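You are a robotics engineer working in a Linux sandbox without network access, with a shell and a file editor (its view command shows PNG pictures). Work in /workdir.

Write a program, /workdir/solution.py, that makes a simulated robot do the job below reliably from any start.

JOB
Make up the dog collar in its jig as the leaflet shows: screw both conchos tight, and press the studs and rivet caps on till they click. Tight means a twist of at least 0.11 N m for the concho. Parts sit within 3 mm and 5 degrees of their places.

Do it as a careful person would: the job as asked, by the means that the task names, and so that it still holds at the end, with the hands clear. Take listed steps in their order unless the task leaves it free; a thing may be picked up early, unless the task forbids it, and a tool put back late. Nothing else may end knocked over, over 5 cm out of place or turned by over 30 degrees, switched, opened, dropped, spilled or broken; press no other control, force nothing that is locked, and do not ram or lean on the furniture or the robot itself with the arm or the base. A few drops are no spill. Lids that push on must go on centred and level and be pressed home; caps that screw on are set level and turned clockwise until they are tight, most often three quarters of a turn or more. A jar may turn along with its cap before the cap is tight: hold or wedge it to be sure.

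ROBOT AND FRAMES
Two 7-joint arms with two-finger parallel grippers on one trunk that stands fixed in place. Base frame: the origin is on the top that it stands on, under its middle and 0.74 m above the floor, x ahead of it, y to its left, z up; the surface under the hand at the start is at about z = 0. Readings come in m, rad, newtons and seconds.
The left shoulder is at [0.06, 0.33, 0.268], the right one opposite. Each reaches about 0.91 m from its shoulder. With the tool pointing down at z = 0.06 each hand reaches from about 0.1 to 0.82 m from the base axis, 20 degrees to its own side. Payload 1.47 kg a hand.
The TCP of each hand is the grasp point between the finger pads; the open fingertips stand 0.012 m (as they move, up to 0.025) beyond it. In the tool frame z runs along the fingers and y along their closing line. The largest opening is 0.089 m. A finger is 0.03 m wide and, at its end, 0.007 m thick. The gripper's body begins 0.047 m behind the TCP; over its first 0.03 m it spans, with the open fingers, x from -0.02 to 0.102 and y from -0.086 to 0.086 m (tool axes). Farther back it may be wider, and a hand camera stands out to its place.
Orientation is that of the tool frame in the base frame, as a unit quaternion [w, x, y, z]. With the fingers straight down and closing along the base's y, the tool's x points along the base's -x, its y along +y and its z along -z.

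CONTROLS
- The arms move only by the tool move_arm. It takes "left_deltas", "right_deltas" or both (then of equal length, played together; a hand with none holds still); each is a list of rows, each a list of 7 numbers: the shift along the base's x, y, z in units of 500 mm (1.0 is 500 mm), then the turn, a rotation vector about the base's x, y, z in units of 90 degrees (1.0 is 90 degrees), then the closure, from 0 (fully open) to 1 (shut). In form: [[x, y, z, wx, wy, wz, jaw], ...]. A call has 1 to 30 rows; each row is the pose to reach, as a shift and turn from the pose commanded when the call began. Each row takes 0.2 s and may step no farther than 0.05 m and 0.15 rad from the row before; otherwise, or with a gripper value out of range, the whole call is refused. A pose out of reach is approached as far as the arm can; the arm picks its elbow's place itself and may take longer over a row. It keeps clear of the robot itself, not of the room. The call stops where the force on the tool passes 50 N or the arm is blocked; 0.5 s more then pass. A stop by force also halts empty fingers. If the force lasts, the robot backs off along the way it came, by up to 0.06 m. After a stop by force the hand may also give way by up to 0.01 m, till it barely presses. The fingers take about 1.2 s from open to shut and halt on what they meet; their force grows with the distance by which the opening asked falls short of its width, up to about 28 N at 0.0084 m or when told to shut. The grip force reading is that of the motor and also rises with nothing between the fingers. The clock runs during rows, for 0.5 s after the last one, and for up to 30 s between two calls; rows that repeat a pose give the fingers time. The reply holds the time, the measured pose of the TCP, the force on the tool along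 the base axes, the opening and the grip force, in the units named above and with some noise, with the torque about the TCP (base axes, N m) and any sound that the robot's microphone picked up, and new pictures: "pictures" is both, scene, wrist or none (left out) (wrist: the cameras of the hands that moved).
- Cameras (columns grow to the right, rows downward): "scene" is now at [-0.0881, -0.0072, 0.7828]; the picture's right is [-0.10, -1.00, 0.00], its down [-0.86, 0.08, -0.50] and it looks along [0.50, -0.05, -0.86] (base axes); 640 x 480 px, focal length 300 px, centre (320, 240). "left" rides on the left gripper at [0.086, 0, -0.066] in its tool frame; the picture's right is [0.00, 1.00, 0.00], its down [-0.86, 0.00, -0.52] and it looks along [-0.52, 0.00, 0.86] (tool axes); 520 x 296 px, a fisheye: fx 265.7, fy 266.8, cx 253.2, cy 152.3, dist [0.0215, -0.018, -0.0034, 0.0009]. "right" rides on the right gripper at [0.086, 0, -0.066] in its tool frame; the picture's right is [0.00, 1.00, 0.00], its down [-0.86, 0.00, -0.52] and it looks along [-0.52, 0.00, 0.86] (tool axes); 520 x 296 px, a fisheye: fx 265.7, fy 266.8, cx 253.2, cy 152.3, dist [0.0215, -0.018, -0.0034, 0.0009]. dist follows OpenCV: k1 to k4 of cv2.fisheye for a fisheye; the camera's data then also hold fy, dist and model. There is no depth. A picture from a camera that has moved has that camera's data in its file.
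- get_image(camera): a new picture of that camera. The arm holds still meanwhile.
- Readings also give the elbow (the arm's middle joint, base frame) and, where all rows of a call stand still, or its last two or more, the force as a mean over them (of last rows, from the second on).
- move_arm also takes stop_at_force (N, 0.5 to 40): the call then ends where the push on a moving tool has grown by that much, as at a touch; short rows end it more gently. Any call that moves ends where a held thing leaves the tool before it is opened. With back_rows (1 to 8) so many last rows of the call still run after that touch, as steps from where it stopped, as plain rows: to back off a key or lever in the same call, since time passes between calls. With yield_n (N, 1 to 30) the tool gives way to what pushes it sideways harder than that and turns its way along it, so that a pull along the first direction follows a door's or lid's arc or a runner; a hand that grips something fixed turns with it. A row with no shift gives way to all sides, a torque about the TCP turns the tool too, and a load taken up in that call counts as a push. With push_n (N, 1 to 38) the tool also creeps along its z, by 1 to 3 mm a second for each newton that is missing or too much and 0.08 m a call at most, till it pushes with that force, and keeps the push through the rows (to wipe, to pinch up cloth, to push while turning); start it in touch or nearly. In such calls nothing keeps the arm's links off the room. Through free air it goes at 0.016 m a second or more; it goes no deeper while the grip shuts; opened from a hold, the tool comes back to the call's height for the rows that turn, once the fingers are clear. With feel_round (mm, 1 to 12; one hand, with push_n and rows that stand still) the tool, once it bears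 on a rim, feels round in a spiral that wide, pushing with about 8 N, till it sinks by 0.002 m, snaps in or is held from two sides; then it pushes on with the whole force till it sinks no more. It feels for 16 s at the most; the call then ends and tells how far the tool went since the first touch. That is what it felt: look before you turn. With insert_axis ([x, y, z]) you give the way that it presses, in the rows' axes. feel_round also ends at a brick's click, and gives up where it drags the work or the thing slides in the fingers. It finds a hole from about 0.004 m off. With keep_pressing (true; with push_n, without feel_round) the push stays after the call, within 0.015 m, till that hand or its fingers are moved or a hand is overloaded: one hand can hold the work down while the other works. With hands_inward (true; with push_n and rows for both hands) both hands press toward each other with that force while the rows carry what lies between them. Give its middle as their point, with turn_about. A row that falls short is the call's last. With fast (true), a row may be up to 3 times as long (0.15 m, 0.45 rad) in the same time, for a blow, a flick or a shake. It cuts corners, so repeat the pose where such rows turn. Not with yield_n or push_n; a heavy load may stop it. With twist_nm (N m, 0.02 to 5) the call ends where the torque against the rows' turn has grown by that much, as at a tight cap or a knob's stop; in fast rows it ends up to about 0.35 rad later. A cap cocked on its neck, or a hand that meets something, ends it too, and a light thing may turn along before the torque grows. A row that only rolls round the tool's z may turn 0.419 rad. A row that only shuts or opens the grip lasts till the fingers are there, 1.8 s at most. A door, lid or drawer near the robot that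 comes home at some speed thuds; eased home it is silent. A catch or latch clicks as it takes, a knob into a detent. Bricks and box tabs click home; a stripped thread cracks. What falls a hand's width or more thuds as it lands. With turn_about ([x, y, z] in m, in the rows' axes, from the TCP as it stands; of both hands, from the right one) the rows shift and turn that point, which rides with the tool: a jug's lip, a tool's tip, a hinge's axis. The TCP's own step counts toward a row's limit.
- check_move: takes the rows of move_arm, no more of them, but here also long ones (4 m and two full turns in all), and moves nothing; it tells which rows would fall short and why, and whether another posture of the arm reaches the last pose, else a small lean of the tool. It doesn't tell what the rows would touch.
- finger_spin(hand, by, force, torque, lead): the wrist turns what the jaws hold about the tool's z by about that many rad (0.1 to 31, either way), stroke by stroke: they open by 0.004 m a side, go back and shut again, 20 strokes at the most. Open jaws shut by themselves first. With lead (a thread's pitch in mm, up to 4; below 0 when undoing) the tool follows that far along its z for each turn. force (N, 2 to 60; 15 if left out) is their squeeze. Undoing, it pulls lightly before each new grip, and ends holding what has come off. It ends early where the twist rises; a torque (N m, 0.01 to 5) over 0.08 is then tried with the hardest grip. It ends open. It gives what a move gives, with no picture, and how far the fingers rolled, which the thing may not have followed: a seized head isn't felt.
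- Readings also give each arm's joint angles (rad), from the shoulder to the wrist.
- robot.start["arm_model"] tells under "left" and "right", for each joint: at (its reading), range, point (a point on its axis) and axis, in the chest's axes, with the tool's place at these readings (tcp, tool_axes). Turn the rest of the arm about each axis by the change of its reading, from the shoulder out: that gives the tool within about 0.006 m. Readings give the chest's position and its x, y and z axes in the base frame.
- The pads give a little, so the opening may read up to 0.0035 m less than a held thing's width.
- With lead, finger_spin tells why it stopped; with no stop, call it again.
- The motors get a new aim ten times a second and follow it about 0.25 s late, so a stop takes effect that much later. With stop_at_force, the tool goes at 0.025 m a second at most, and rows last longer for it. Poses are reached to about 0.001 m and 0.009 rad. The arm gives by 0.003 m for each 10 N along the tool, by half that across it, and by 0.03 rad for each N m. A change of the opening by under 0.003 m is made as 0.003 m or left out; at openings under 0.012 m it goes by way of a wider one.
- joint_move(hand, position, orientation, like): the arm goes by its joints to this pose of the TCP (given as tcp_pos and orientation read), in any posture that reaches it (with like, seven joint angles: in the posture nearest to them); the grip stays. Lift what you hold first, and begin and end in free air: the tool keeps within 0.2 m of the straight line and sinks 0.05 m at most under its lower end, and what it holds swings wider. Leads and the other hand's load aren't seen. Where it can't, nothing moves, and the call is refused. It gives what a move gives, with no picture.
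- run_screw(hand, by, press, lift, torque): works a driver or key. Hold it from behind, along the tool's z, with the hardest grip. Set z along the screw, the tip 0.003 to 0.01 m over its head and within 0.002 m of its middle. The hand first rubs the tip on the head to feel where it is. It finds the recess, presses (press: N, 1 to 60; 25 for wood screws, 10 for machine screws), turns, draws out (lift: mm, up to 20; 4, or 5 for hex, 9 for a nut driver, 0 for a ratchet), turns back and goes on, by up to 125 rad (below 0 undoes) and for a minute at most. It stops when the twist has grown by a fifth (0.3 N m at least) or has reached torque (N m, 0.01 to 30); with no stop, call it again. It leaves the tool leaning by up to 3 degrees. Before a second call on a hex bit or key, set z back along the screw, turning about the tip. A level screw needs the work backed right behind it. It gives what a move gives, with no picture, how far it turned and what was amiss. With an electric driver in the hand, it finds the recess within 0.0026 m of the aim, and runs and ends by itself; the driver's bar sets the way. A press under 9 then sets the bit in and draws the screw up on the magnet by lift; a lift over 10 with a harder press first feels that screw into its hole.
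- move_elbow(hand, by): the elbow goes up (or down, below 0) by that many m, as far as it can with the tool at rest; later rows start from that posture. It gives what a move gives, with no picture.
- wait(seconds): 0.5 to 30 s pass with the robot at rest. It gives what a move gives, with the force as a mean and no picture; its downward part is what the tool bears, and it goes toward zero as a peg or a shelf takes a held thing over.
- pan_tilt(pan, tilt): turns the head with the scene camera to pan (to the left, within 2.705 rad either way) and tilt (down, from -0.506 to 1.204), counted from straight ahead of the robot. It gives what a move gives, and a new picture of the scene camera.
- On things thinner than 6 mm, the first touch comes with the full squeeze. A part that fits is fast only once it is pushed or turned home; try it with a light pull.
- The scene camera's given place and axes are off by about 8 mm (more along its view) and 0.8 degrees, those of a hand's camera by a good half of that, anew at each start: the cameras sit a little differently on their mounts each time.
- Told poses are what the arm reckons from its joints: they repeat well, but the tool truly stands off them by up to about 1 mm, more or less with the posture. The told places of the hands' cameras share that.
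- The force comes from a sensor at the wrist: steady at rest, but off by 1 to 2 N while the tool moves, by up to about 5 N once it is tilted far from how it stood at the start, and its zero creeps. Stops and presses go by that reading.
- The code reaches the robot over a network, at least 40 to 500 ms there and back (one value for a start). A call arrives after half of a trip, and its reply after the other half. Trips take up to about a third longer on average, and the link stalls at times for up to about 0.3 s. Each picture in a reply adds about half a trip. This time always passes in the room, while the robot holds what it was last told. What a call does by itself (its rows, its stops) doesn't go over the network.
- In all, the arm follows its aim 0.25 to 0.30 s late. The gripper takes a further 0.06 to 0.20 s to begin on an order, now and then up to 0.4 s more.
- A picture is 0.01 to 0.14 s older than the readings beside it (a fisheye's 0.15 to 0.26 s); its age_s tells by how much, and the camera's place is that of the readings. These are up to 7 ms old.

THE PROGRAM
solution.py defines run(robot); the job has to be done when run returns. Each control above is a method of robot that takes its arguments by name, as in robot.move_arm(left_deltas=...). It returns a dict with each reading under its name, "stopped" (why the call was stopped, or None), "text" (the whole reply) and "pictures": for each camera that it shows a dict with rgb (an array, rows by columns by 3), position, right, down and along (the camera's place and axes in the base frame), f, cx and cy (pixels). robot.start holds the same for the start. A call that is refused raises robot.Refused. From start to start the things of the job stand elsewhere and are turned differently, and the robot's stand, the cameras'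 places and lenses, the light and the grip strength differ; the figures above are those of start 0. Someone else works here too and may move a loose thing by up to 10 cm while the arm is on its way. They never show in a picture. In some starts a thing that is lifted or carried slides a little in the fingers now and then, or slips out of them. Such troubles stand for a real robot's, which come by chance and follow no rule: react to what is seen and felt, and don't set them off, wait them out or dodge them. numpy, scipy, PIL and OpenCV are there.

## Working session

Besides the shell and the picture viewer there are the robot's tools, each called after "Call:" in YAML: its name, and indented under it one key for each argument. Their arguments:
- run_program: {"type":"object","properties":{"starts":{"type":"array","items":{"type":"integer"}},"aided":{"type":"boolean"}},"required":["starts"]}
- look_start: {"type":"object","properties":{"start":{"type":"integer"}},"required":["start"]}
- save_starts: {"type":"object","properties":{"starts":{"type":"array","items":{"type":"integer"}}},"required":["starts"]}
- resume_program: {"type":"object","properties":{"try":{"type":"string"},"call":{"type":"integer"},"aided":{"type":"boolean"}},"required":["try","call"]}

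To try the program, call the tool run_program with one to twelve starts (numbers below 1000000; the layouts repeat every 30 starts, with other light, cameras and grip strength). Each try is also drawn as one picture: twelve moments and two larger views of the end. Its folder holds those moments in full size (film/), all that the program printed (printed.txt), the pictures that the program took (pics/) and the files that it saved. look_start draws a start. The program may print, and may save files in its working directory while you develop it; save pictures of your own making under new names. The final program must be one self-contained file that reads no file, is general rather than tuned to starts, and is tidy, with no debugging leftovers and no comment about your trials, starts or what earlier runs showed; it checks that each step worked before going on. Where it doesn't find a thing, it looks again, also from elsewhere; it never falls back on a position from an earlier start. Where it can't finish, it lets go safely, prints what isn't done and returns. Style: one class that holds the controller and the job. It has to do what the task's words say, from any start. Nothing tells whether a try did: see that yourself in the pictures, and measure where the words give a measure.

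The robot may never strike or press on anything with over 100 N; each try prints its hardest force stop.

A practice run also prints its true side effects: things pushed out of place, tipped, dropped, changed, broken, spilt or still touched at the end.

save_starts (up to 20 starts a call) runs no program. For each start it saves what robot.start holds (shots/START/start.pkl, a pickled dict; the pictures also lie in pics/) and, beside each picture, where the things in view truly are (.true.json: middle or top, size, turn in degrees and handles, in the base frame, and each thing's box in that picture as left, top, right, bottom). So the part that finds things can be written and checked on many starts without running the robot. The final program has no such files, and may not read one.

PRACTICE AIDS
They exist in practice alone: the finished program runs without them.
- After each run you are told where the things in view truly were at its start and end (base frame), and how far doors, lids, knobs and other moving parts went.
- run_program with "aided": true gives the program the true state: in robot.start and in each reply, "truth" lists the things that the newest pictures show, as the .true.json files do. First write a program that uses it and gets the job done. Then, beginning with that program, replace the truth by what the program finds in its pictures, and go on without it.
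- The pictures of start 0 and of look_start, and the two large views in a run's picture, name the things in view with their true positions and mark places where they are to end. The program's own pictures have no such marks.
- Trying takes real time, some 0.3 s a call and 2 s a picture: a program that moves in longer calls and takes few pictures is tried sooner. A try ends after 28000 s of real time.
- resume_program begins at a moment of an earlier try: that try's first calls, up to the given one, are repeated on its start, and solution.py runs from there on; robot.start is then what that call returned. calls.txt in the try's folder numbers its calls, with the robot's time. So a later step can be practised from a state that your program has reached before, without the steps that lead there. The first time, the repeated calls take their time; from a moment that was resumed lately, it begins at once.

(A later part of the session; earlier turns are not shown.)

```bash
cd /workdir; sed -n 1,380p dev/core_b.py
```

```text
class CollarMaker:
    """Works with one hand at a time; a step that goes wrong raises RuntimeError and is tried afresh."""

    def __init__(self, robot):
        self.robot = robot
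        self.faults = (RuntimeError, robot.Refused)
        self.state = robot.start
        self.arms = robot.start['arm_model']
        self.chest = np.array(robot.start['chest position']) * 1000
        self.hand, self.aim, self.opening = None, None, FULL_OPENING
        self.mounts = {hand: np.zeros(6) for hand in HANDS}
        self.board = self.leaflet = self.grip = None
        self.strap = make_flat('strap', 0)
        self.flats = [self.strap, make_flat('plate', 0)]
        self.flats += [make_flat('rosette' if letter == 'B' else 'tab', y) for y, letter, _ in POSTS if letter in 'BC']
        self.posts = [SimpleNamespace(name=f'{FASTENERS[letter][0]} on post {number}', kind=FASTENERS[letter][0],
                                      seat=STRAP_TOP + FASTENERS[letter][1], place=(COLLAR[0], COLLAR[1] + y, tip),
                                      letter=letter, covered=False, done=False)
                      for number, (y, letter, tip) in enumerate(POSTS, 1)]
        self.parts, self.spools, self.troubles, self.barred = [], [], [], []
        self.clicked, self.setbacks = False, 0
        self.random = np.random.default_rng(0)

    # Readings and kinematics

    def pose(self):
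        w, x, y, z = self.state[self.hand + '_orientation']
        return np.array(self.state[self.hand + '_tcp_pos']) * 1000, Rotation.from_quat([x, y, z, w]).as_matrix()

    def joints(self, hand):
        return np.array(self.state[hand + '_joint angles'])

    def width(self):
        return self.state[self.hand + '_width'] * 1000

    def force(self):
        return np.array(self.state[self.hand + '_wrist_force'])

    def give(self):
        """How far the TCP yields to each newton, as a matrix."""
        tcp, _, points, hinges = self.kinematics(self.hand, self.joints(self.hand)[None])
        levers = np.cross(hinges[0], tcp - points[0])
        return levers.T @ levers * JOINT_COMPLIANCE + np.eye(3) * TOOL_COMPLIANCE

    def shoulder(self, hand):
        return self.chest + np.array(self.arms[hand]['point'][0]) * 1000

    def kinematics(self, hand, postures):
        """TCP, tool axes, and each joint's point and axis for a stack of postures."""
        arm = self.arms[hand]
        turn = np.tile(np.eye(3), (len(postures), 1, 1))
        shift = np.tile(self.chest, (len(postures), 1))
        points, axes = [], []
        for point, axis, angle in zip(np.array(arm['point']) * 1000, np.array(arm['axis']), (postures - arm['at']).T):
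            points.append(turn @ point + shift)
            axes.append(turn @ axis)
            turn = turn @ rotation(np.outer(angle, axis))
            shift = points[-1] - turn @ point
        tcp = turn @ (np.array(arm['tcp']) * 1000) + shift
        return tcp, turn @ np.array(arm['tool_axes']).T, np.stack(points, 1), np.stack(axes, 1)

    def solve(self, hand, positions, axes, seeds):
        """Postures for a stack of poses, the elbow as upright as the joint limits allow; NaN if none."""
        low, high = (np.array(self.arms[hand]['range']) + np.outer(JOINT_MARGINS, [1, -1])).T
        postures = np.array(seeds, float)
        for step in range(30):
            tcp, tool, points, hinges = self.kinematics(hand, postures)
            error = np.c_[(positions - tcp) / 300, Rotation.from_matrix(axes @ tool.swapaxes(1, 2)).as_rotvec()]
            jacobian = np.concatenate([np.cross(hinges, tcp[:, None] - points) / 300, hinges], 2)
            beyond = np.clip(postures, low, high) - postures
            pull, stiffness = beyond.copy(), (beyond != 0) + 1e-4
            if step < 24:
                pull[:, 2] -= 2e-3 * postures[:, 2]
                stiffness[:, 2] += 2e-3
            change = np.linalg.solve(jacobian @ jacobian.swapaxes(1, 2) + stiffness[:, None] * np.eye(7),
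                                     jacobian @ error[..., None] + pull[..., None])[..., 0]
            postures += change * np.minimum(1, 0.4 / (np.abs(change).max(1, keepdims=True) + 1e-9))
        postures[(np.abs(error).max(1) > 5e-3) | (np.abs(beyond).max(1) > 0.01)] = np.nan
        return postures

    def postures(self, hand, positions, axes):
        """The handiest posture for each pose, from which the hand can also rise, and how awkward it is."""
        positions, axes = np.asarray(positions, float), np.asarray(axes, float)
        reach = positions - 240 * axes[:, :, 2] - self.shoulder(hand)
        bearing = np.arctan2(reach[:, 1], reach[:, 0]) * self.arms[hand]['axis'][0][2]
        best, cost = np.full((len(positions), 7), np.nan), np.full(len(positions), np.inf)
        prisms = self.obstacles()
        for swing, roll, bend in ARM_SEEDS:
            todo = np.flatnonzero(cost > 0.6 if bend > 0 else np.isinf(cost) & (apart(reach, 0 * UP) < 260))
            if not len(todo):
                break
            seeds = np.tile([0.0, 0.1, swing, 2.3, roll, bend, 0.0], (len(todo), 1))
            seeds[:, 0] = bearing[todo] - swing
            _, tool, _, hinges = self.kinematics(hand, seeds)
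            seeds[:, 6] = np.arctan2(np.sum(np.cross(tool[:, :, 1], axes[todo, :, 1]) * hinges[:, 6], 1),
                                     np.sum(tool[:, :, 1] * axes[todo, :, 1], 1))
            found = self.solve(hand, positions[todo], axes[todo], seeds)
            awkward = (2 * np.abs(found[:, 2]) + 0.3 * np.abs(found[:, 4]) + 2 * np.maximum(1.2 - found[:, 3], 0)
                       + 7 * np.clip(1 - found[:, 5] / 0.2, 0, 1) + 4 * np.maximum(np.abs(found[:, 6]) - 2.7, 0))
            awkward += sum(5 * (np.abs(found - posture)[:, :6].max(1) < 0.3) for posture in self.barred)
            better = (awkward < cost[todo]) & (np.abs(found[:, 2]) < ELBOW_SWING)
            if better.any():
                risen = self.solve(hand, positions[todo[better]] + 50 * UP, axes[todo[better]], found[better])
                gap = self.forearm_gap(hand, found[better], prisms)
                free = (gap > 8) & np.isfinite(risen[:, 0])
                awkward[better] += np.where(free, 0.05 * np.maximum(35 - gap, 0), np.inf)
                better &= awkward < cost[todo]
            best[todo[better]], cost[todo[better]] = found[better], awkward[better]
        return best, cost

    def forearm_gap(self, hand, postures, prisms):
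        """Room between the forearm and the prisms, the head's column or the other arm's base."""
        tcp, _, points, _ = self.kinematics(hand, postures)
        forearm = np.linspace(points[:, 5], (points[:, 3] + points[:, 5]) / 2, 5, axis=1)
        links = np.concatenate([forearm, (0.7 * points[:, 5] + 0.3 * tcp)[:, None]], 1)
        other = HANDS[hand == HANDS[0]]
        outward = links - self.shoulder(other)
        from_base = np.hypot(apart(outward, 0 * UP), np.maximum(outward[..., 2], 0))
        own = np.minimum(apart(links, self.chest) - 120, from_base - PARKED_RADIUS[other])
        return np.minimum(clearance(forearm, np.full(5, 60.0), prisms), own.min(1))

    def choose(self, positions, axes, costs):
        """The hand, the index and the posture of the best of some poses, given their costs for each hand.

        After setbacks, chance has a say, so that what failed is not done the same way again.
        """
        best = (np.inf,)
        for hand in sorted(costs, key=lambda hand: hand != self.hand):
            cost = costs[hand] + self.random.exponential(0.01 + 0.4 * self.setbacks, len(positions))
            cost += 1.5 * (hand != self.hand)
            order = np.argsort(cost)[:480]
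            for batch in np.array_split(order, 1 + len(order) // 80):
                batch = batch[cost[batch] < best[0] - 0.3]
                if not len(batch):
                    break
                postures, awkward = self.postures(hand, positions[batch], axes[batch])
                total = cost[batch] + 2 * awkward + 0.3 * np.abs(np.nan_to_num(postures) - self.joints(hand)).max(1)
                if total.min() < best[0]:
                    best = total.min(), hand, batch[total.argmin()], postures[total.argmin()]
        if not np.isfinite(best[0]):
            raise RuntimeError('no hand can get there')
        return best[1:]

    # What is where

    def fixed_obstacles(self):
        """The table, the robot's own bases, the leaflet and the jig."""
        prisms = [[(0, 0, 0, 2000, 2000, 0, 0), (10, 0, 0, 0, 0, 38, 800)],
                  [(*self.shoulder(hand)[:2], 0, 0, 0, 65, 330) for hand in HANDS]]
        if self.board is not None:
            card = [(114 + 159 * share, 0, 0, 120, 222, 0, 265 * (share + 1 / 16)) for share in np.arange(16) / 16]
            jig = FIXTURES + [(x, y, 0, length, width, 0, top) for x, y, length, width, top in BLOCKS + RESTS]
            jig += [(*post.place[:2], 0, 0, 0, 2.5, post.place[2]) for post in self.posts]
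            jig += [(*post.place[:2], 0, 0, 0, PROFILES[post.kind][1][1], post.seat - 2 * PROFILES[post.kind][0][0])
                    for post in self.posts if post.covered]
            prisms += [placed_prisms(card, self.leaflet * [1, 1, 1, 1, 0, 0]), placed_prisms(jig, self.board)]
        return np.vstack(prisms)

    def obstacles(self, *left_out, bench=True):
        left_out = [id(thing) for thing in (*left_out, self.grip and self.grip.thing)]
        prisms = [self.fixed_obstacles()]
        if self.board is not None:
            prisms += [placed_prisms(SURROUNDINGS, self.board)] * bench
            prisms += [placed_prisms(flat.prisms, flat.pose) for flat in self.flats if id(flat) not in left_out]
        return np.vstack(prisms + [footprint(part) for part in self.parts + self.spools if id(part) not in left_out])

    def on_board(self, place):
        """The pose of a place on the board."""
        return np.r_[placed(place, self.board), self.board[3], 0, 0]

    # Moves

    def command(self, control, **arguments):
        self.state = getattr(self.robot, control)(**arguments)
        self.clicked |= 'snap' in self.state['text']
        if self.grip and ('left the tool' in (self.state['stopped'] or '') or self.width() < 4):
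            self.aim = self.pose()
            self.let_go()
            raise RuntimeError('the part slipped out of the fingers')
        return not self.state['stopped'] and 'out of reach' not in self.state['text']

    def move(self, position=None, axes=None, opening=None, speed=120.0, hold=0, **options):
        """Go straight to a pose; tells whether the move ran to its end."""
        start, start_axes = self.aim
        position = start if position is None else np.asarray(position, float)
        axes = start_axes if axes is None else axes
        if opening is not None:
            self.opening = float(np.clip(opening, 0, FULL_OPENING))
        shift = position - start
        turn = Rotation.from_matrix(axes @ start_axes.T).as_rotvec()
        count = int(np.clip(np.ceil(max(np.linalg.norm(shift) / (0.2 * speed), np.linalg.norm(turn) / 0.12)), 1, 24))
        rows = [[*(shift * share / 500), *(turn * share / (np.pi / 2)), 1 - self.opening / FULL_OPENING]
                for share in np.minimum(np.arange(1, count + hold + 1) / count, 1)]
        done = self.command('move_arm', **{self.hand + '_deltas': np.array(rows).tolist()}, **options)
        self.aim = (position, axes) if done else self.pose()
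        if 'push_n' in options:
            self.aim = at_height(position, (self.pose()[0] - self.give() @ self.force())[2]), axes
        elif 'as much as was asked' in self.state['text']:
            self.aim = start + unit(shift) * (unit(shift) @ (self.pose()[0] - start)), axes
        return done

    def steer(self, position, axes=None, **options):
        """Move on to a place, allowing for the error with which the last one was reached."""
        return self.move(position + np.clip(self.aim[0] - self.pose()[0], -1, 1) * [0.7, 0.7, 0], axes, **options)

    def rise(self, height):
        position = self.aim[0]
        if position[2] < height:
            self.move(at_height(position, height))

    def take_over(self, hand):
        self.hand = hand
        self.aim, self.opening = self.pose(), self.width()

    def travel(self, hand, position, axes, like):
        """Go to a pose in free air, in a posture like the given one, by a route that keeps clear of everything."""
        if hand != self.hand:
            if self.hand:
                self.park()
            self.take_over(hand)
            self.pass_through(PARKING[hand][:-1])
        prisms, refusals = self.obstacles(), 0
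        posture = self.solve(hand, position[None], axes[None], [like])[0]
        if np.isnan(posture).any():
            raise RuntimeError(f'out of the reach of the {hand} arm')

        def gap(postures):
            tcp, tool, _, _ = self.kinematics(hand, postures)
            gaps = [hand_gap(tcp, tool, self.width(), prisms), self.forearm_gap(hand, postures, prisms)]
            if self.grip:
                gaps.append(clearance(tcp[:, None] + self.grip.load @ tool.swapaxes(1, 2), 3.0, prisms))
            return np.min(gaps)

        seeds = np.array([self.joints(hand), posture, (self.joints(hand) + posture) / 2])
        margin = min(12.0, gap(seeds[:2]) - 2)
        for height, reach, limit in ((120, 680, 900), (200, 560, 350), (300, 480, 330)):
            places, tools, _, _ = self.kinematics(hand, seeds)
            outward = (places - self.shoulder(hand)) * [1, 1, 0]
            places += unit(outward) * np.clip(apart(outward, 0 * UP), 300, reach)[:, None] - outward
            places[:, 0], places[:, 2] = np.minimum(places[:, 0], limit), np.maximum(places[:, 2], height)
            raised = self.solve(hand, places, tools, seeds)
            raised[np.abs(raised[:, 2]) > ELBOW_SWING] = np.nan
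            first, last, middle = raised
            for vias in ([], [middle], [last], [first], [first, last], [first, middle, last]):
                corners = np.array([self.joints(hand), *vias, posture])
                if refusals > 3 or np.isnan(corners).any():
                    continue
                legs = [np.linspace(a, b, 8 + int(14 * np.abs(b - a).max())) for a, b in zip(corners, corners[1:])]
                if gap(np.vstack(legs)) >= margin:
                    try:
                        for leg in legs:
                            self.swing(leg)
                        self.aim = position, axes
                        return
                    except self.robot.Refused:
                        refusals += 1
        self.barred.append(posture)
        raise RuntimeError(f'no clear route for the {hand} arm')

    def swing(self, postures):
        """Follow a straight run of postures by the joints, in halves where the hand's path bows far out."""
        path, axes, _, _ = self.kinematics(self.hand, postures)
        if np.linalg.norm(np.cross(path - path[0], unit(path[-1] - path[0])), axis=1).max() > 170:
            self.swing(postures[:len(postures) // 2 + 1])
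            self.swing(postures[len(postures) // 2:])
            return
        x, y, z, w = Rotation.from_matrix(axes[-1]).as_quat().tolist()
        done = self.command('joint_move', hand=self.hand, position=(path[-1] / 1000).tolist(),
                            orientation=[w, x, y, z], like=postures[-1].tolist())
        self.aim = self.pose()
        if not done:
            raise RuntimeError(f'the {self.hand} arm was stopped on its way')

    def pass_through(self, stations):
        for angles in stations:
            posture = np.array([*angles, np.clip(self.joints(self.hand)[6], -2.4, 2.4)])
            position, axes, _, _ = self.kinematics(self.hand, posture[None])
            self.travel(self.hand, position[0], axes[0], posture)

    def park(self):
        self.pass_through(PARKING[self.hand])
        self.hand = None

    # Looking

    def photograph(self, position=None, opening=None):
        self.move(position, opening=opening, hold=1, pictures='wrist')
        pictures = self.state['pictures']
        if self.hand not in pictures:
            self.command('get_image', camera=self.hand)
        return hand_view(self.state['pictures'][self.hand], self.pose()[0], self.width(), self.mounts[self.hand])

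    def shoot(self, hand, position, heading):
        """A picture from a given place."""
        axes = tool_axes(heading)
        self.travel(hand, position, axes, self.choose(position[None], axes[None], {hand: 0})[2])
        return self.photograph(opening=FULL_OPENING)

    def look_at(self, point, count, views=(), height=68):
        """The given views and so many more of a point, each from a new side."""
        grid = lattice(np.arange(12) * np.pi / 6, [-35, 0, 35], [-50, 0, 50], [0])
        axes = tool_axes(grid[:, 0])
        positions = at_height(point, max(point[2], 12) + height) + (axes @ grid[:, 1:, None])[..., 0]
        sights = unit(positions + axes @ CAMERA_AXES @ CAMERA_OFFSET - point)
        prisms = self.obstacles()
        others = prisms[[beside(point, prism) > 3 for prism in prisms]]
        hidden = np.maximum(9 - clearance(point + sights[:, None] * np.arange(15, 150, 8)[:, None], 1e-3, others), 0)
        base = np.where(hand_gap(positions, axes, FULL_OPENING, prisms) > 10, 0.4 * hidden, np.inf)
        views = list(views)
        for _ in range(count):
            alike = np.max([sights @ unit(view.origin - point) for view in views] + [np.full(len(base), 0.7)], 0)
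            cost = base - 6 * np.arccos(np.minimum(alike, 1))
            hand, best, posture = self.choose(positions, axes, dict.fromkeys(HANDS, cost))
            self.travel(hand, positions[best], axes[best], posture)
            views.append(self.photograph(opening=FULL_OPENING))
        return views

    def overview(self):
        """Park both hands and find the board and the leaflet with the head's camera."""
        for hand in HANDS:
            self.take_over(hand)
            x, y, z = self.aim[0]
            self.move([min(x, 330), y, max(z, 330)], speed=200)
        for hand in HANDS:
            self.take_over(hand)
            self.park()
        rim, strap = rectangle(0, 0, *BOARD_SIZE, BOARD_TOP, 25), self.strap.look.rim[::3] + self.strap.rack
        for pan, tilt in self.random.normal((0, 1.1), (0.2, 0.03), (4, 2)) if self.setbacks else [(0, 1.1)]:
            self.command('pan_tilt', pan=float(pan), tilt=float(min(tilt, 1.2)))
            view = make_view(self.state['pictures']['scene'])
            yaws = np.arange(-0.3, 0.31, 0.04)
            board, plainness = find_rough(
                lambda poses: cover(view, rim, poses, 'board', 16) + cover(view, strap, poses, 'strap', 14)
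                - cover(view, strap, poses, 'board', 14), np.arange(160, 520, 8), np.arange(-280, 280, 8), yaws)
            if plainness > 0.6:
                self.board = board
                self.leaflet, _ = find_rough(lambda poses: cover(view, leaflet_card().rim, poses, 'paper', 14),
                                             board[0] + np.arange(130, 400, 8), board[1] + np.arange(-240, 240, 8),
                                             yaws, pitch=-np.arctan2(265, 159))
                for flat in self.flats:
                    flat.pose = self.on_board(flat.rack)
                return
        raise RuntimeError('the jig is not to be seen')

    def sweep(self, hand, across):
        """Pictures from the middle of the board to beyond its end on a hand's side, and one back into its lee."""
        side, views = np.sign(self.shoulder(hand)[1]), []
        for number, along in enumerate((-10, 100, 210, 320, 430, 370)):
            position = placed([across - 40 * (number % 2), side * along, 150], self.board)
            try:
                views.append(self.shoot(hand, position, self.board[3] + side * np.pi * (0.5 if number == 5 else -0.5)))
            except self.faults as setback:
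                print(f'A view is left out: {setback}.')
        return views

    def survey(self):
        """Calibrate both hands' cameras on the jig, and find everything on and around it."""
        self.overview()
        plate = self.flats[1]
        racked = joined((wood(), 0), (self.strap.look, self.strap.rack), (plate.look, plate.rack))
        seen = []
        for hand in HANDS:
            side = np.sign(self.shoulder(hand)[1])
            position = placed([25, 20 * side, 150], self.board)
            x, y, _ = position - self.shoulder(hand)
            views = [self.shoot(hand, position, np.arctan2(y, x) + side * turn) for turn in (2.4, 0.8, -0.8, -2.4)]
            views += self.sweep(hand, 70)
            for view in views:
                aim_view(view, np.zeros(6))
            self.mounts[hand], board, quality = fit_mount(racked, views[:7], self.board)
            if quality < 0.7:
                raise RuntimeError(f'the {hand} camera does not show the jig as expected')
            self.leaflet[:2] += (board - self.board)[:2]
            self.board = board
            for flat in self.flats:
                flat.pose = self.on_board(flat.rack)
            seen += [aim_view(view, self.mounts[hand]) for view in views]
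        rim = placed(leaflet_card().rim[:, 0], self.leaflet)
```

```bash
cd /workdir; sed -n 380,720p dev/core_b.py
```

```text
        rim = placed(leaflet_card().rim[:, 0], self.leaflet)
        seen.sort(key=lambda view: -sample(view.clear, project(view, rim)).sum())
        self.leaflet, _ = fit_drawings([leaflet_card()], seen[:7], self.leaflet, [6, 14, 0, 0.015, 0, 0])
        self.spools = self.find_spools(seen)
        self.take_stock(seen, placed([50, 0, 0], self.board), (240, 480))
        return True

    def find_spools(self, views):
        """The spools on the bench, by the rings of their tops."""
        rings = np.vstack([circle(0, 18.5, 16), circle(0, 7, 8)])
        steps, spools = np.arange(-170, 171, 3), []
        for view in views:
            tops = lattice(view.origin[0] + steps, view.origin[1] + steps, [44])
            strength = scan(lambda batch: match(view, rings + batch[:, None, None], 1 / len(rings), None, 1.2)[0], tops)
            view.cache.clear()
            for top in tops[peaks(strength.reshape(len(steps), -1), 0.55, 9).ravel()]:
                if beside(top, placed_prisms(FIXTURES, self.board)[0]) > 15 and all(
                        apart(top, spool.centre) > 25 for spool in spools):
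                    showing = self.showing(views, top, self.fixed_obstacles(), 65)
                    spool = fit_part('spool', showing, top, 2, np.zeros(1), 1)
                    if spool.quality > 0.75:
                        spools.append(spool)
        return spools

    @staticmethod
    def showing(views, point, prisms, reach):
        """Close-ups from the nearest views that show a point."""
        views = sorted(views, key=lambda view: np.linalg.norm(view.origin - point))
        views = [view for view in views if in_sight(view, point[None], prisms)[0]][:5] or views[:1]
        return [closeup(view, point, reach) for view in views]

    def take_stock(self, views, middle, reach, least=0.17):
        """Replace what is known of the small parts in a rectangle by what the views show there."""
        self.parts = [part for part in self.parts if (np.abs(part.centre - middle)[:2] > reach).any()]
        prisms = self.obstacles(bench=False)
        xs, ys = (middle[axis] + np.arange(-reach[axis] - 30, reach[axis] + 30, 1.5) for axis in (0, 1))
        plan = lattice(xs, ys, [7]).reshape(len(xs), len(ys), 3)
        board, collar = placed_prisms(FIXTURES[:2], self.board)
        on_strap = beside(plan, placed_prisms(self.strap.prisms, self.strap.pose)[0]) < -2
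        plan[..., 2] += np.where(on_strap, self.strap.pose[2], BOARD_TOP * (beside(plan, board) < 0))
        within = (np.abs(plan - middle)[..., :2] <= np.add(reach, 4)).all(-1) & (on_strap | (beside(plan, collar) > 2))
        shines = [sample(glints(view), project(view, plan + 11 * UP)) for view in views]
        agreed = sum(shine > 0.15 for shine in shines) > 1
        spots = []
        for view, shine in zip(views, shines):
            pixels, near = project(view, plan), within & (np.linalg.norm(plan - view.origin, axis=-1) < 330)
            cues = [('stud', 0.14 * shine * agreed, 0.03)]
            for kind in ('cap', 'concho', 'stud'):
                alike = sample(likeness(view, kind), pixels)
                solid = cv2.morphologyEx(alike, cv2.MORPH_OPEN, np.ones((4, 4)), anchor=(1, 1))
                cues.append((kind, smooth(solid, 0.42 * PROFILES[kind][1][1]) - smooth(alike, 13), 0.14))
            for kind, strength, threshold in cues:
                found = near & peaks(strength, threshold, 7)
                if found.any():
                    found[found] = (in_sight(view, plan[found], prisms)
                                    & (clearance(plan[found][:, None] - 5 * UP, 0, prisms) > 3.5))
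                    spots += [(*spot, kind, view) for spot in zip(strength[found], plan[found])]
            view.cache.clear()
        tried = []
        for _, point, kind, view in sorted(spots, key=lambda spot: -spot[0]):
            unsure = [part for part in self.parts if part.quality < (0.3 if part.kind == kind else 0.45)]
            prisms = self.obstacles(*unsure, bench=False)
            if (all(apart(point, other) > 5 for other, sort in tried if sort == kind)
                    and in_sight(view, point[None], prisms)[0]):
                tried.append((point, kind))
                self.try_part(kind, self.showing(views, point, prisms, 36), point, least)

    def try_part(self, kind, views, point, least):
        """Note a part of a kind near a point if it fits the views, and fits better than what was seen there."""
        floors = grounds(point, self.obstacles(*self.parts))
        part = fit_part(kind, views, point, 4, floors)
        if part.quality > 0.12 and apart(part.centre, point) > 4:
            part = max(part, fit_part(kind, views, part.centre, 2, floors), key=merit)
        rivals = [min(beside(part.centre, footprint(other)), beside(other.centre, footprint(part))) < 3
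                  for other in self.parts]
        if part.quality > least and all(merit(part) > merit(other) for other in compress(self.parts, rivals)):
            self.parts = [*compress(self.parts, np.logical_not(rivals)), part]

    def examine(self, part):
        """Look closely at a part, wherever it is now, until its pose is plain."""
        place, views = part.centre, []
        for count in (3, 1, 1):
            views = self.look_at(place, count, views)
            self.take_stock(views, place, (45, 45))
            found = [other for other in self.parts if other.kind == part.kind and apart(other.centre, place) < 45]
            if not found:
                self.take_stock(self.look_at(place, 3, height=150), place, (140, 140))
                raise RuntimeError(f'the {part.kind} is not where it was expected')
            part = min(found, key=lambda other: apart(other.centre, place))
            if part.doubt < 0.72 and part.quality > 0.3 and apart(part.centre, place) < 25:
                break
            place = part.centre
        return part

    def register(self, views):
        """Find the board anew in views taken near the collar."""
        if self.strap.done:
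            models = [joined((wood(), 0), (drawing('bright', self.strap.look.rim, 1.7), self.strap.seat))]
        else:
            models = [wood(), drawing('red', rectangle(COLLAR[0], -25, 19, 250, 16.5, 10), 4)]
        for spread in (1, 5):
            board, quality = fit_drawings(models, views, self.board, np.array([1.5, 1.5, 0.6, 0.005, 0, 0]) * spread)
            if quality > 0.5:
                self.board = board * [1, 1, 0, 1, 0, 0]
                for flat in self.flats:
                    if flat.done:
                        flat.pose = self.on_board(flat.seat)
                return
        raise RuntimeError('the jig is not where it was')

    def find_flat(self, flat):
        """Search for a flat part around where it was last, and look at it from three sides."""
        others = np.array([other.pose for other in self.flats if other is not flat])
        steps, turns = np.arange(-130, 131, 4), np.unique(np.arange(-16, 16) * 4 * flat.sway[3])
        for _ in range(2):
            views = self.look_at(flat.pose[:3], 2, height=150)
            flat.pose, _ = find_rough(
                lambda poses: sum(cover(view, flat.look.rim[::3], poses, flat.name, 6) for view in views)
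                * (apart(poses[:, None], others).min(1) > 12),
                flat.pose[0] + steps, flat.pose[1] + steps, flat.pose[3] + turns, z=20)
            views += self.look_at(flat.pose[:3], 3)
            flat.pose, quality = fit_fallen(flat, views, flat.pose, self.obstacles(flat))
            if quality > 0.7:
                return views
        raise RuntimeError(f'the {flat.name} is not to be seen')

    # Holding

    def close_on(self, position, axes, width, touch=False):
        """Come down round a thing, if need be till the fingertips touch its support, and shut the fingers on it."""
        self.clicked = False
        self.move(position + 13 * UP, axes, hold=2)
        self.steer(position - 1.2 * touch * UP, axes, speed=15, hold=1, stop_at_force=7)
        if self.pose()[0][2] > position[2] + 2.5:
            raise RuntimeError('the fingers met something on their way down')
        self.move(opening=0)
        if not -4 < self.width() - width < 3:
            self.move(opening=width + 8, hold=2)
            raise RuntimeError('the fingers did not close on the part as planned')

    def let_go(self):
        """Open the fingers a little; what they held is taken to lie below them."""
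        grip, self.grip = self.grip, None
        position, axes = self.pose()
        centre = position + axes @ grip.centre
        floor = grounds(centre, self.fixed_obstacles())[-1]
        if hasattr(grip.thing, 'kind'):
            grip.thing.centre, grip.thing.axis = at_height(centre, floor + 8), axes @ grip.axis
        else:
            turned = Rotation.from_matrix(axes @ grip.frame).as_euler('ZXY')
            grip.thing.pose = np.r_[centre[:2], min(centre[2] - 2.5, floor + 10), turned[0], 0, 0]
        self.move(opening=grip.width + grip.margin, hold=3)

    def feel_onto(self, position, axes, above, entered):
        """Lower what is held over its post, trying round about until the TCP gets below a height.

        A part that has clicked, or that pulls when it is lifted, is on its post as well.
        """
        idle = self.force()[2]
        for x, y in SEARCH:
            target = position + axes @ [x, y, 0]
            if not self.steer(at_height(target, above), axes, speed=25, stop_at_force=6):
                raise RuntimeError('something is in the way over the post')
            self.steer(target, axes, speed=5, stop_at_force=4.5)
            landed = self.aim[0]
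            if self.pose()[0][2] < entered or self.clicked:
                return True
            self.move(at_height(landed, max(above, landed[2] + 2)), hold=2)
            if self.force()[2] < idle - 1.3:
                self.move(landed, speed=10, stop_at_force=6)
                return True
        return False

    # Flat parts

    def plan_flat(self, flat):
        """The best grip on a flat part: one that takes it to its seat, or else one that frees it from a lean."""
        index, offset, aside, sink, margin, tilt, turn = lattice(
            np.arange(len(flat.grips)), [0, -9, 9], [0, -1.5, 1.5], [2.5, 1.2, -0.3], [9, 5], [1, 0], flat.turns).T
        heading, span, along = flat.grips[index.astype(int)].T
        axes = frame(flat.pose * np.c_[np.ones((len(tilt), 4)), tilt, tilt]) @ tool_axes(heading)
        frames = axes.swapaxes(1, 2) @ frame(flat.pose)
        skew = np.abs(frames[:, 1, 2])
        width = span * np.sqrt(1 - skew ** 2) + flat.thickness * skew
        pads = np.c_[offset, aside, fingertip(width) - sink - skew * span / 2]
        centres = pads - (frames @ np.c_[0 * along, along, 0 * along - flat.thickness][..., None])[..., 0]
        positions = flat.pose[:3] - (axes @ centres[..., None])[..., 0]
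        seats = self.on_board(flat.seat) + np.outer(turn, np.eye(6)[3])
        seat_axes = frame(seats) @ frames.swapaxes(1, 2)
        targets = seats[:, :3] - (seat_axes @ centres[..., None])[..., 0] + np.outer(np.maximum(sink, 0) + 1, UP)
        prisms = self.obstacles(flat)
        gap = np.minimum(hand_gap(positions, axes, width + margin, prisms), hand_gap(positions, axes, width, prisms))
        seat_gap = np.where(skew < 0.07, hand_gap(targets, seat_axes, width + 7, prisms), 0)
        swivel = np.abs(np.angle(np.exp(1j * (seats[:, 3] - flat.pose[3]))))
        cost = (2 * (2.5 - sink) + 0.4 * (9 - margin) + 2 * np.maximum(4 - gap, 0) + 2 * np.maximum(4 - seat_gap, 0)
                + swivel + 0.04 * np.abs(along - flat.grips[0, 2]) + 0.4 * np.abs(offset) + np.abs(aside) + 10 * skew
                + 0.2 * (1 - tilt) + 10 * (seat_gap < 1) + 20 * np.maximum(1 - gap, 0))
        likely = np.argsort(np.where(gap > 0.2, cost, np.inf))[:min(400, np.sum(gap > 0.2))]
        hand, best, posture = self.choose(positions[likely], axes[likely], {
            hand: cost[likely] + np.minimum(2 * self.postures(hand, targets[likely], seat_axes[likely])[1], 30)
            for hand in HANDS})
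        best = likely[best]
        grip = SimpleNamespace(thing=flat, width=width[best], margin=margin[best], sink=sink[best], turn=turn[best],
                               heading=heading[best], centre=centres[best], frame=frames[best],
                               direct=seat_gap[best] >= 1)
        grip.load = grip.centre + (flat.look.rim[:, 0] - flat.thickness * UP) @ grip.frame.T
        return hand, posture, grip

    def take_flat(self, flat):
        hand, posture, grip = self.plan_flat(flat)

        def tool_pose():
            axes = frame(flat.pose) @ grip.frame.T
            return flat.pose[:3] - axes @ grip.centre, axes

        position, axes = tool_pose()
        self.travel(hand, position + 45 * UP, axes, posture)
        view = self.photograph(opening=FULL_OPENING)
        pose, quality = fit_drawings([flat.look], [view], flat.pose, flat.sway * [1.5, 1.5, 0, 1, 0, 0])
        if quality < 0.6:
            raise RuntimeError(f'the {flat.name} has been moved')
        flat.pose = pose
        position, axes = tool_pose()
        self.move(position + 35 * UP, axes, grip.width + grip.margin, hold=4)
        self.close_on(position, axes, grip.width, touch=grip.sink < 0)
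        grip.centre = (flat.pose[:3] - self.pose()[0]) @ axes * [1, 0, 1]
        self.grip = grip
        self.move(position + 8 * UP, speed=30)
        self.move(position + max(48 - flat.pose[2], 20) * UP)

    def rest_flat(self):
        """Put the held flat part down to lie level: the strap on its rests, any other on a free spot."""
        grip, flat, prisms = self.grip, self.grip.thing, self.obstacles()
        if flat is self.strap:
            places = lattice([flat.rack[0]], [0, -20, 20], [flat.rack[2] - flat.thickness], flat.turns)
        else:
            places = lattice(np.arange(20, 81, 10), np.arange(-200, 201, 20), [BOARD_TOP], np.arange(4) * np.pi / 2)
        poses = np.c_[placed(places[:, :3], self.board), places[:, 3] + self.board[3], np.zeros((len(places), 2))]
        axes = tool_axes(poses[:, 3] + grip.heading)
        positions = poses[:, :3] - axes @ at_height(grip.centre, fingertip(grip.width))
        higher = prisms[prisms[:, 6] > poses[0, 2] + 1]
        room = np.minimum(clearance(placed(flat.look.rim[:, 0], poses), 0, higher),
                          hand_gap(positions, axes, grip.width + 12, higher))
        swivel = Rotation.from_matrix(axes @ self.aim[1].T).magnitude()
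        cost = np.where(room > 0, 0.3 * np.maximum(20 - room, 0) + swivel + 0.01 * np.abs(places[:, 1]), np.inf)
        hand, best, posture = self.choose(positions, axes, {self.hand: cost})
        self.travel(hand, positions[best] + 36 * UP, axes[best], posture)
        self.move(positions[best] + 16 * UP, speed=50, stop_at_force=5)
        self.move(positions[best] + 0.5 * UP, speed=10, stop_at_force=4)
        grip.margin = 8
        self.let_go()
        self.move(positions[best] + 50 * UP)

    def seat_flat(self, flat):
        """Carry the held flat part over its posts and let it down."""
        grip, hand = self.grip, self.hand

        def tool_pose():
            seat = self.on_board(flat.seat) + grip.turn * np.eye(6)[3]
            axes = frame(seat) @ grip.frame.T
            return seat[:3] - axes @ grip.centre, axes

        rise = max(tip for _, _, tip in POSTS) - (flat.seat[2] - flat.thickness)
        position, axes = tool_pose()
        hover = position + (rise + 16) * UP + frame(self.board) @ [45 * (flat is self.strap), 0, 0]
        self.travel(hand, hover, axes, self.choose(hover[None], axes[None], {hand: 0})[2])
        for attempt in range(3):
            view = self.photograph(hover)
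            guess = np.r_[view.tcp + view.tool @ grip.centre,
                          Rotation.from_matrix(view.tool @ grip.frame).as_euler('ZXY')]
            spread = {'strap': [1.2, 1.2, 0.4, 0.008, 0.015, 0], 'rosette': [1.2, 1.2, 0, 0, 0, 0]}
            spread = spread.get(flat.name, [1.2, 1.2, 0, 0.02, 0, 0]) + attempt * np.eye(6)[2]
            pose, quality = fit_drawings([flat.look], [view], guess, spread)
            if quality > 0.5:
                grip.centre, grip.frame = (pose[:3] - view.tcp) @ view.tool, view.tool.T @ frame(pose)
            blank(view, placed(flat.look.rim[:, 0], pose))
            self.register([view])
            position, axes = tool_pose()
            axes = axes @ view.tool.T @ self.aim[1]
            self.move(at_height(position, hover[2]), axes)
            release = position + (max(grip.sink, 0) + 1) * UP
            if self.feel_onto(release, axes, position[2] + rise + 2, release[2] + 1.5):
                self.let_go()
                self.rise(position[2] + 50)
                return
        raise RuntimeError(f'the {flat.name} does not go over the posts')

    def is_seated(self, flat):
        seat = self.on_board(flat.seat)
        ends = placed(flat.look.rim[:, 0], flat.pose)
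        turn = np.abs(np.angle(np.exp(1j * (flat.pose[3] - seat[3] - np.array(flat.turns))))).min()
        return (apart(flat.pose, seat) < 2.5 and flat.pose[2] < seat[2] + 2 and ends[:, 2].max() < seat[2] + 4
                and (flat.name == 'rosette' or turn < (0.012 if flat is self.strap else 0.08)))

    def lay(self, flat):
        """One go at laying a flat part; tells whether it is seated."""
        if self.setbacks:
            self.register(self.find_flat(flat))
        if not self.is_seated(flat):
            self.take_flat(flat)
            if not self.grip.direct:
                raise RuntimeError(f'the {flat.name} needs another grip')
            self.seat_flat(flat)
            views = self.look_at(flat.pose[:3], 2)
            flat.pose, quality = fit_drawings([flat.look], views, flat.pose, flat.sway * [2.5, 2.5, 2.5, 2, 1, 0.6])
            self.register(views)
            if quality < 0.7 or not self.is_seated(flat):
                raise RuntimeError(f'the {flat.name} is not seated')
        flat.done = True
        return True

    # Turned parts

    def post_poses(self, post, centre, width):
        """Poses of the TCP that hold an upright part, with this middle in the tool frame, home on a post."""
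        headings = self.board[3] + np.arange(24) * np.pi / 12
        axes = tool_axes(headings)
        middle = placed(at_height(post.place, post.seat - PROFILES[post.kind][0][0] + 1), self.board)
        positions = middle - axes @ centre
        gap = hand_gap(positions, axes, width + 8, self.obstacles())
        return positions, axes, np.where(gap > 1.5, np.maximum(4.5 - gap, 0) + 2 * np.abs(np.cos(headings)), np.inf)

    def plan_part(self, part, post):
        """The best grip on a turned part: one that takes it to the post, or else one that sets it upright."""
        tilt, yaw = np.degrees(np.arccos(part.axis[2])), np.arctan2(part.axis[1], part.axis[0])
        upright = tilt < 14
        axis = UP if upright else part.axis
        headings = np.arange(0, 360, 15) if upright or tilt > 172 else [0, 180, 15, -15, 165, 195, 30, -30, 90, -90]
        leans = [0, -12, 12] if upright else [-20, -15, -10, -5, 0, 5, 10, 20, 30]
        heading, lean, offset, depth, margin = lattice(
            yaw + np.radians(headings), np.radians(leans), [-12, -9, -4, 0, 4, 9, 12], [3, 4.5, 6, 9], [9, 5]).T
        axes = tool_axes(heading, lean)
        closing = axes[:, :, 1]
        skew = np.abs(closing @ axis)
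        by_ends = skew > 0.7
        (bottom, _), (_, radius), (shoulder, _) = np.array(PROFILES[part.kind])[:3, :2]
        near, far = extent(part.kind, axis, closing), extent(part.kind, axis, -closing)
        width = np.where(by_ends, near + far, 2 * radius)
        band = np.where(by_ends, 0, (bottom + shoulder) / 2)
        point = part.centre + np.outer(band, axis) + closing * (by_ends * (near - far) / 2)[:, None]
        floor = part.centre[2] - extent(part.kind, axis, -UP)
```

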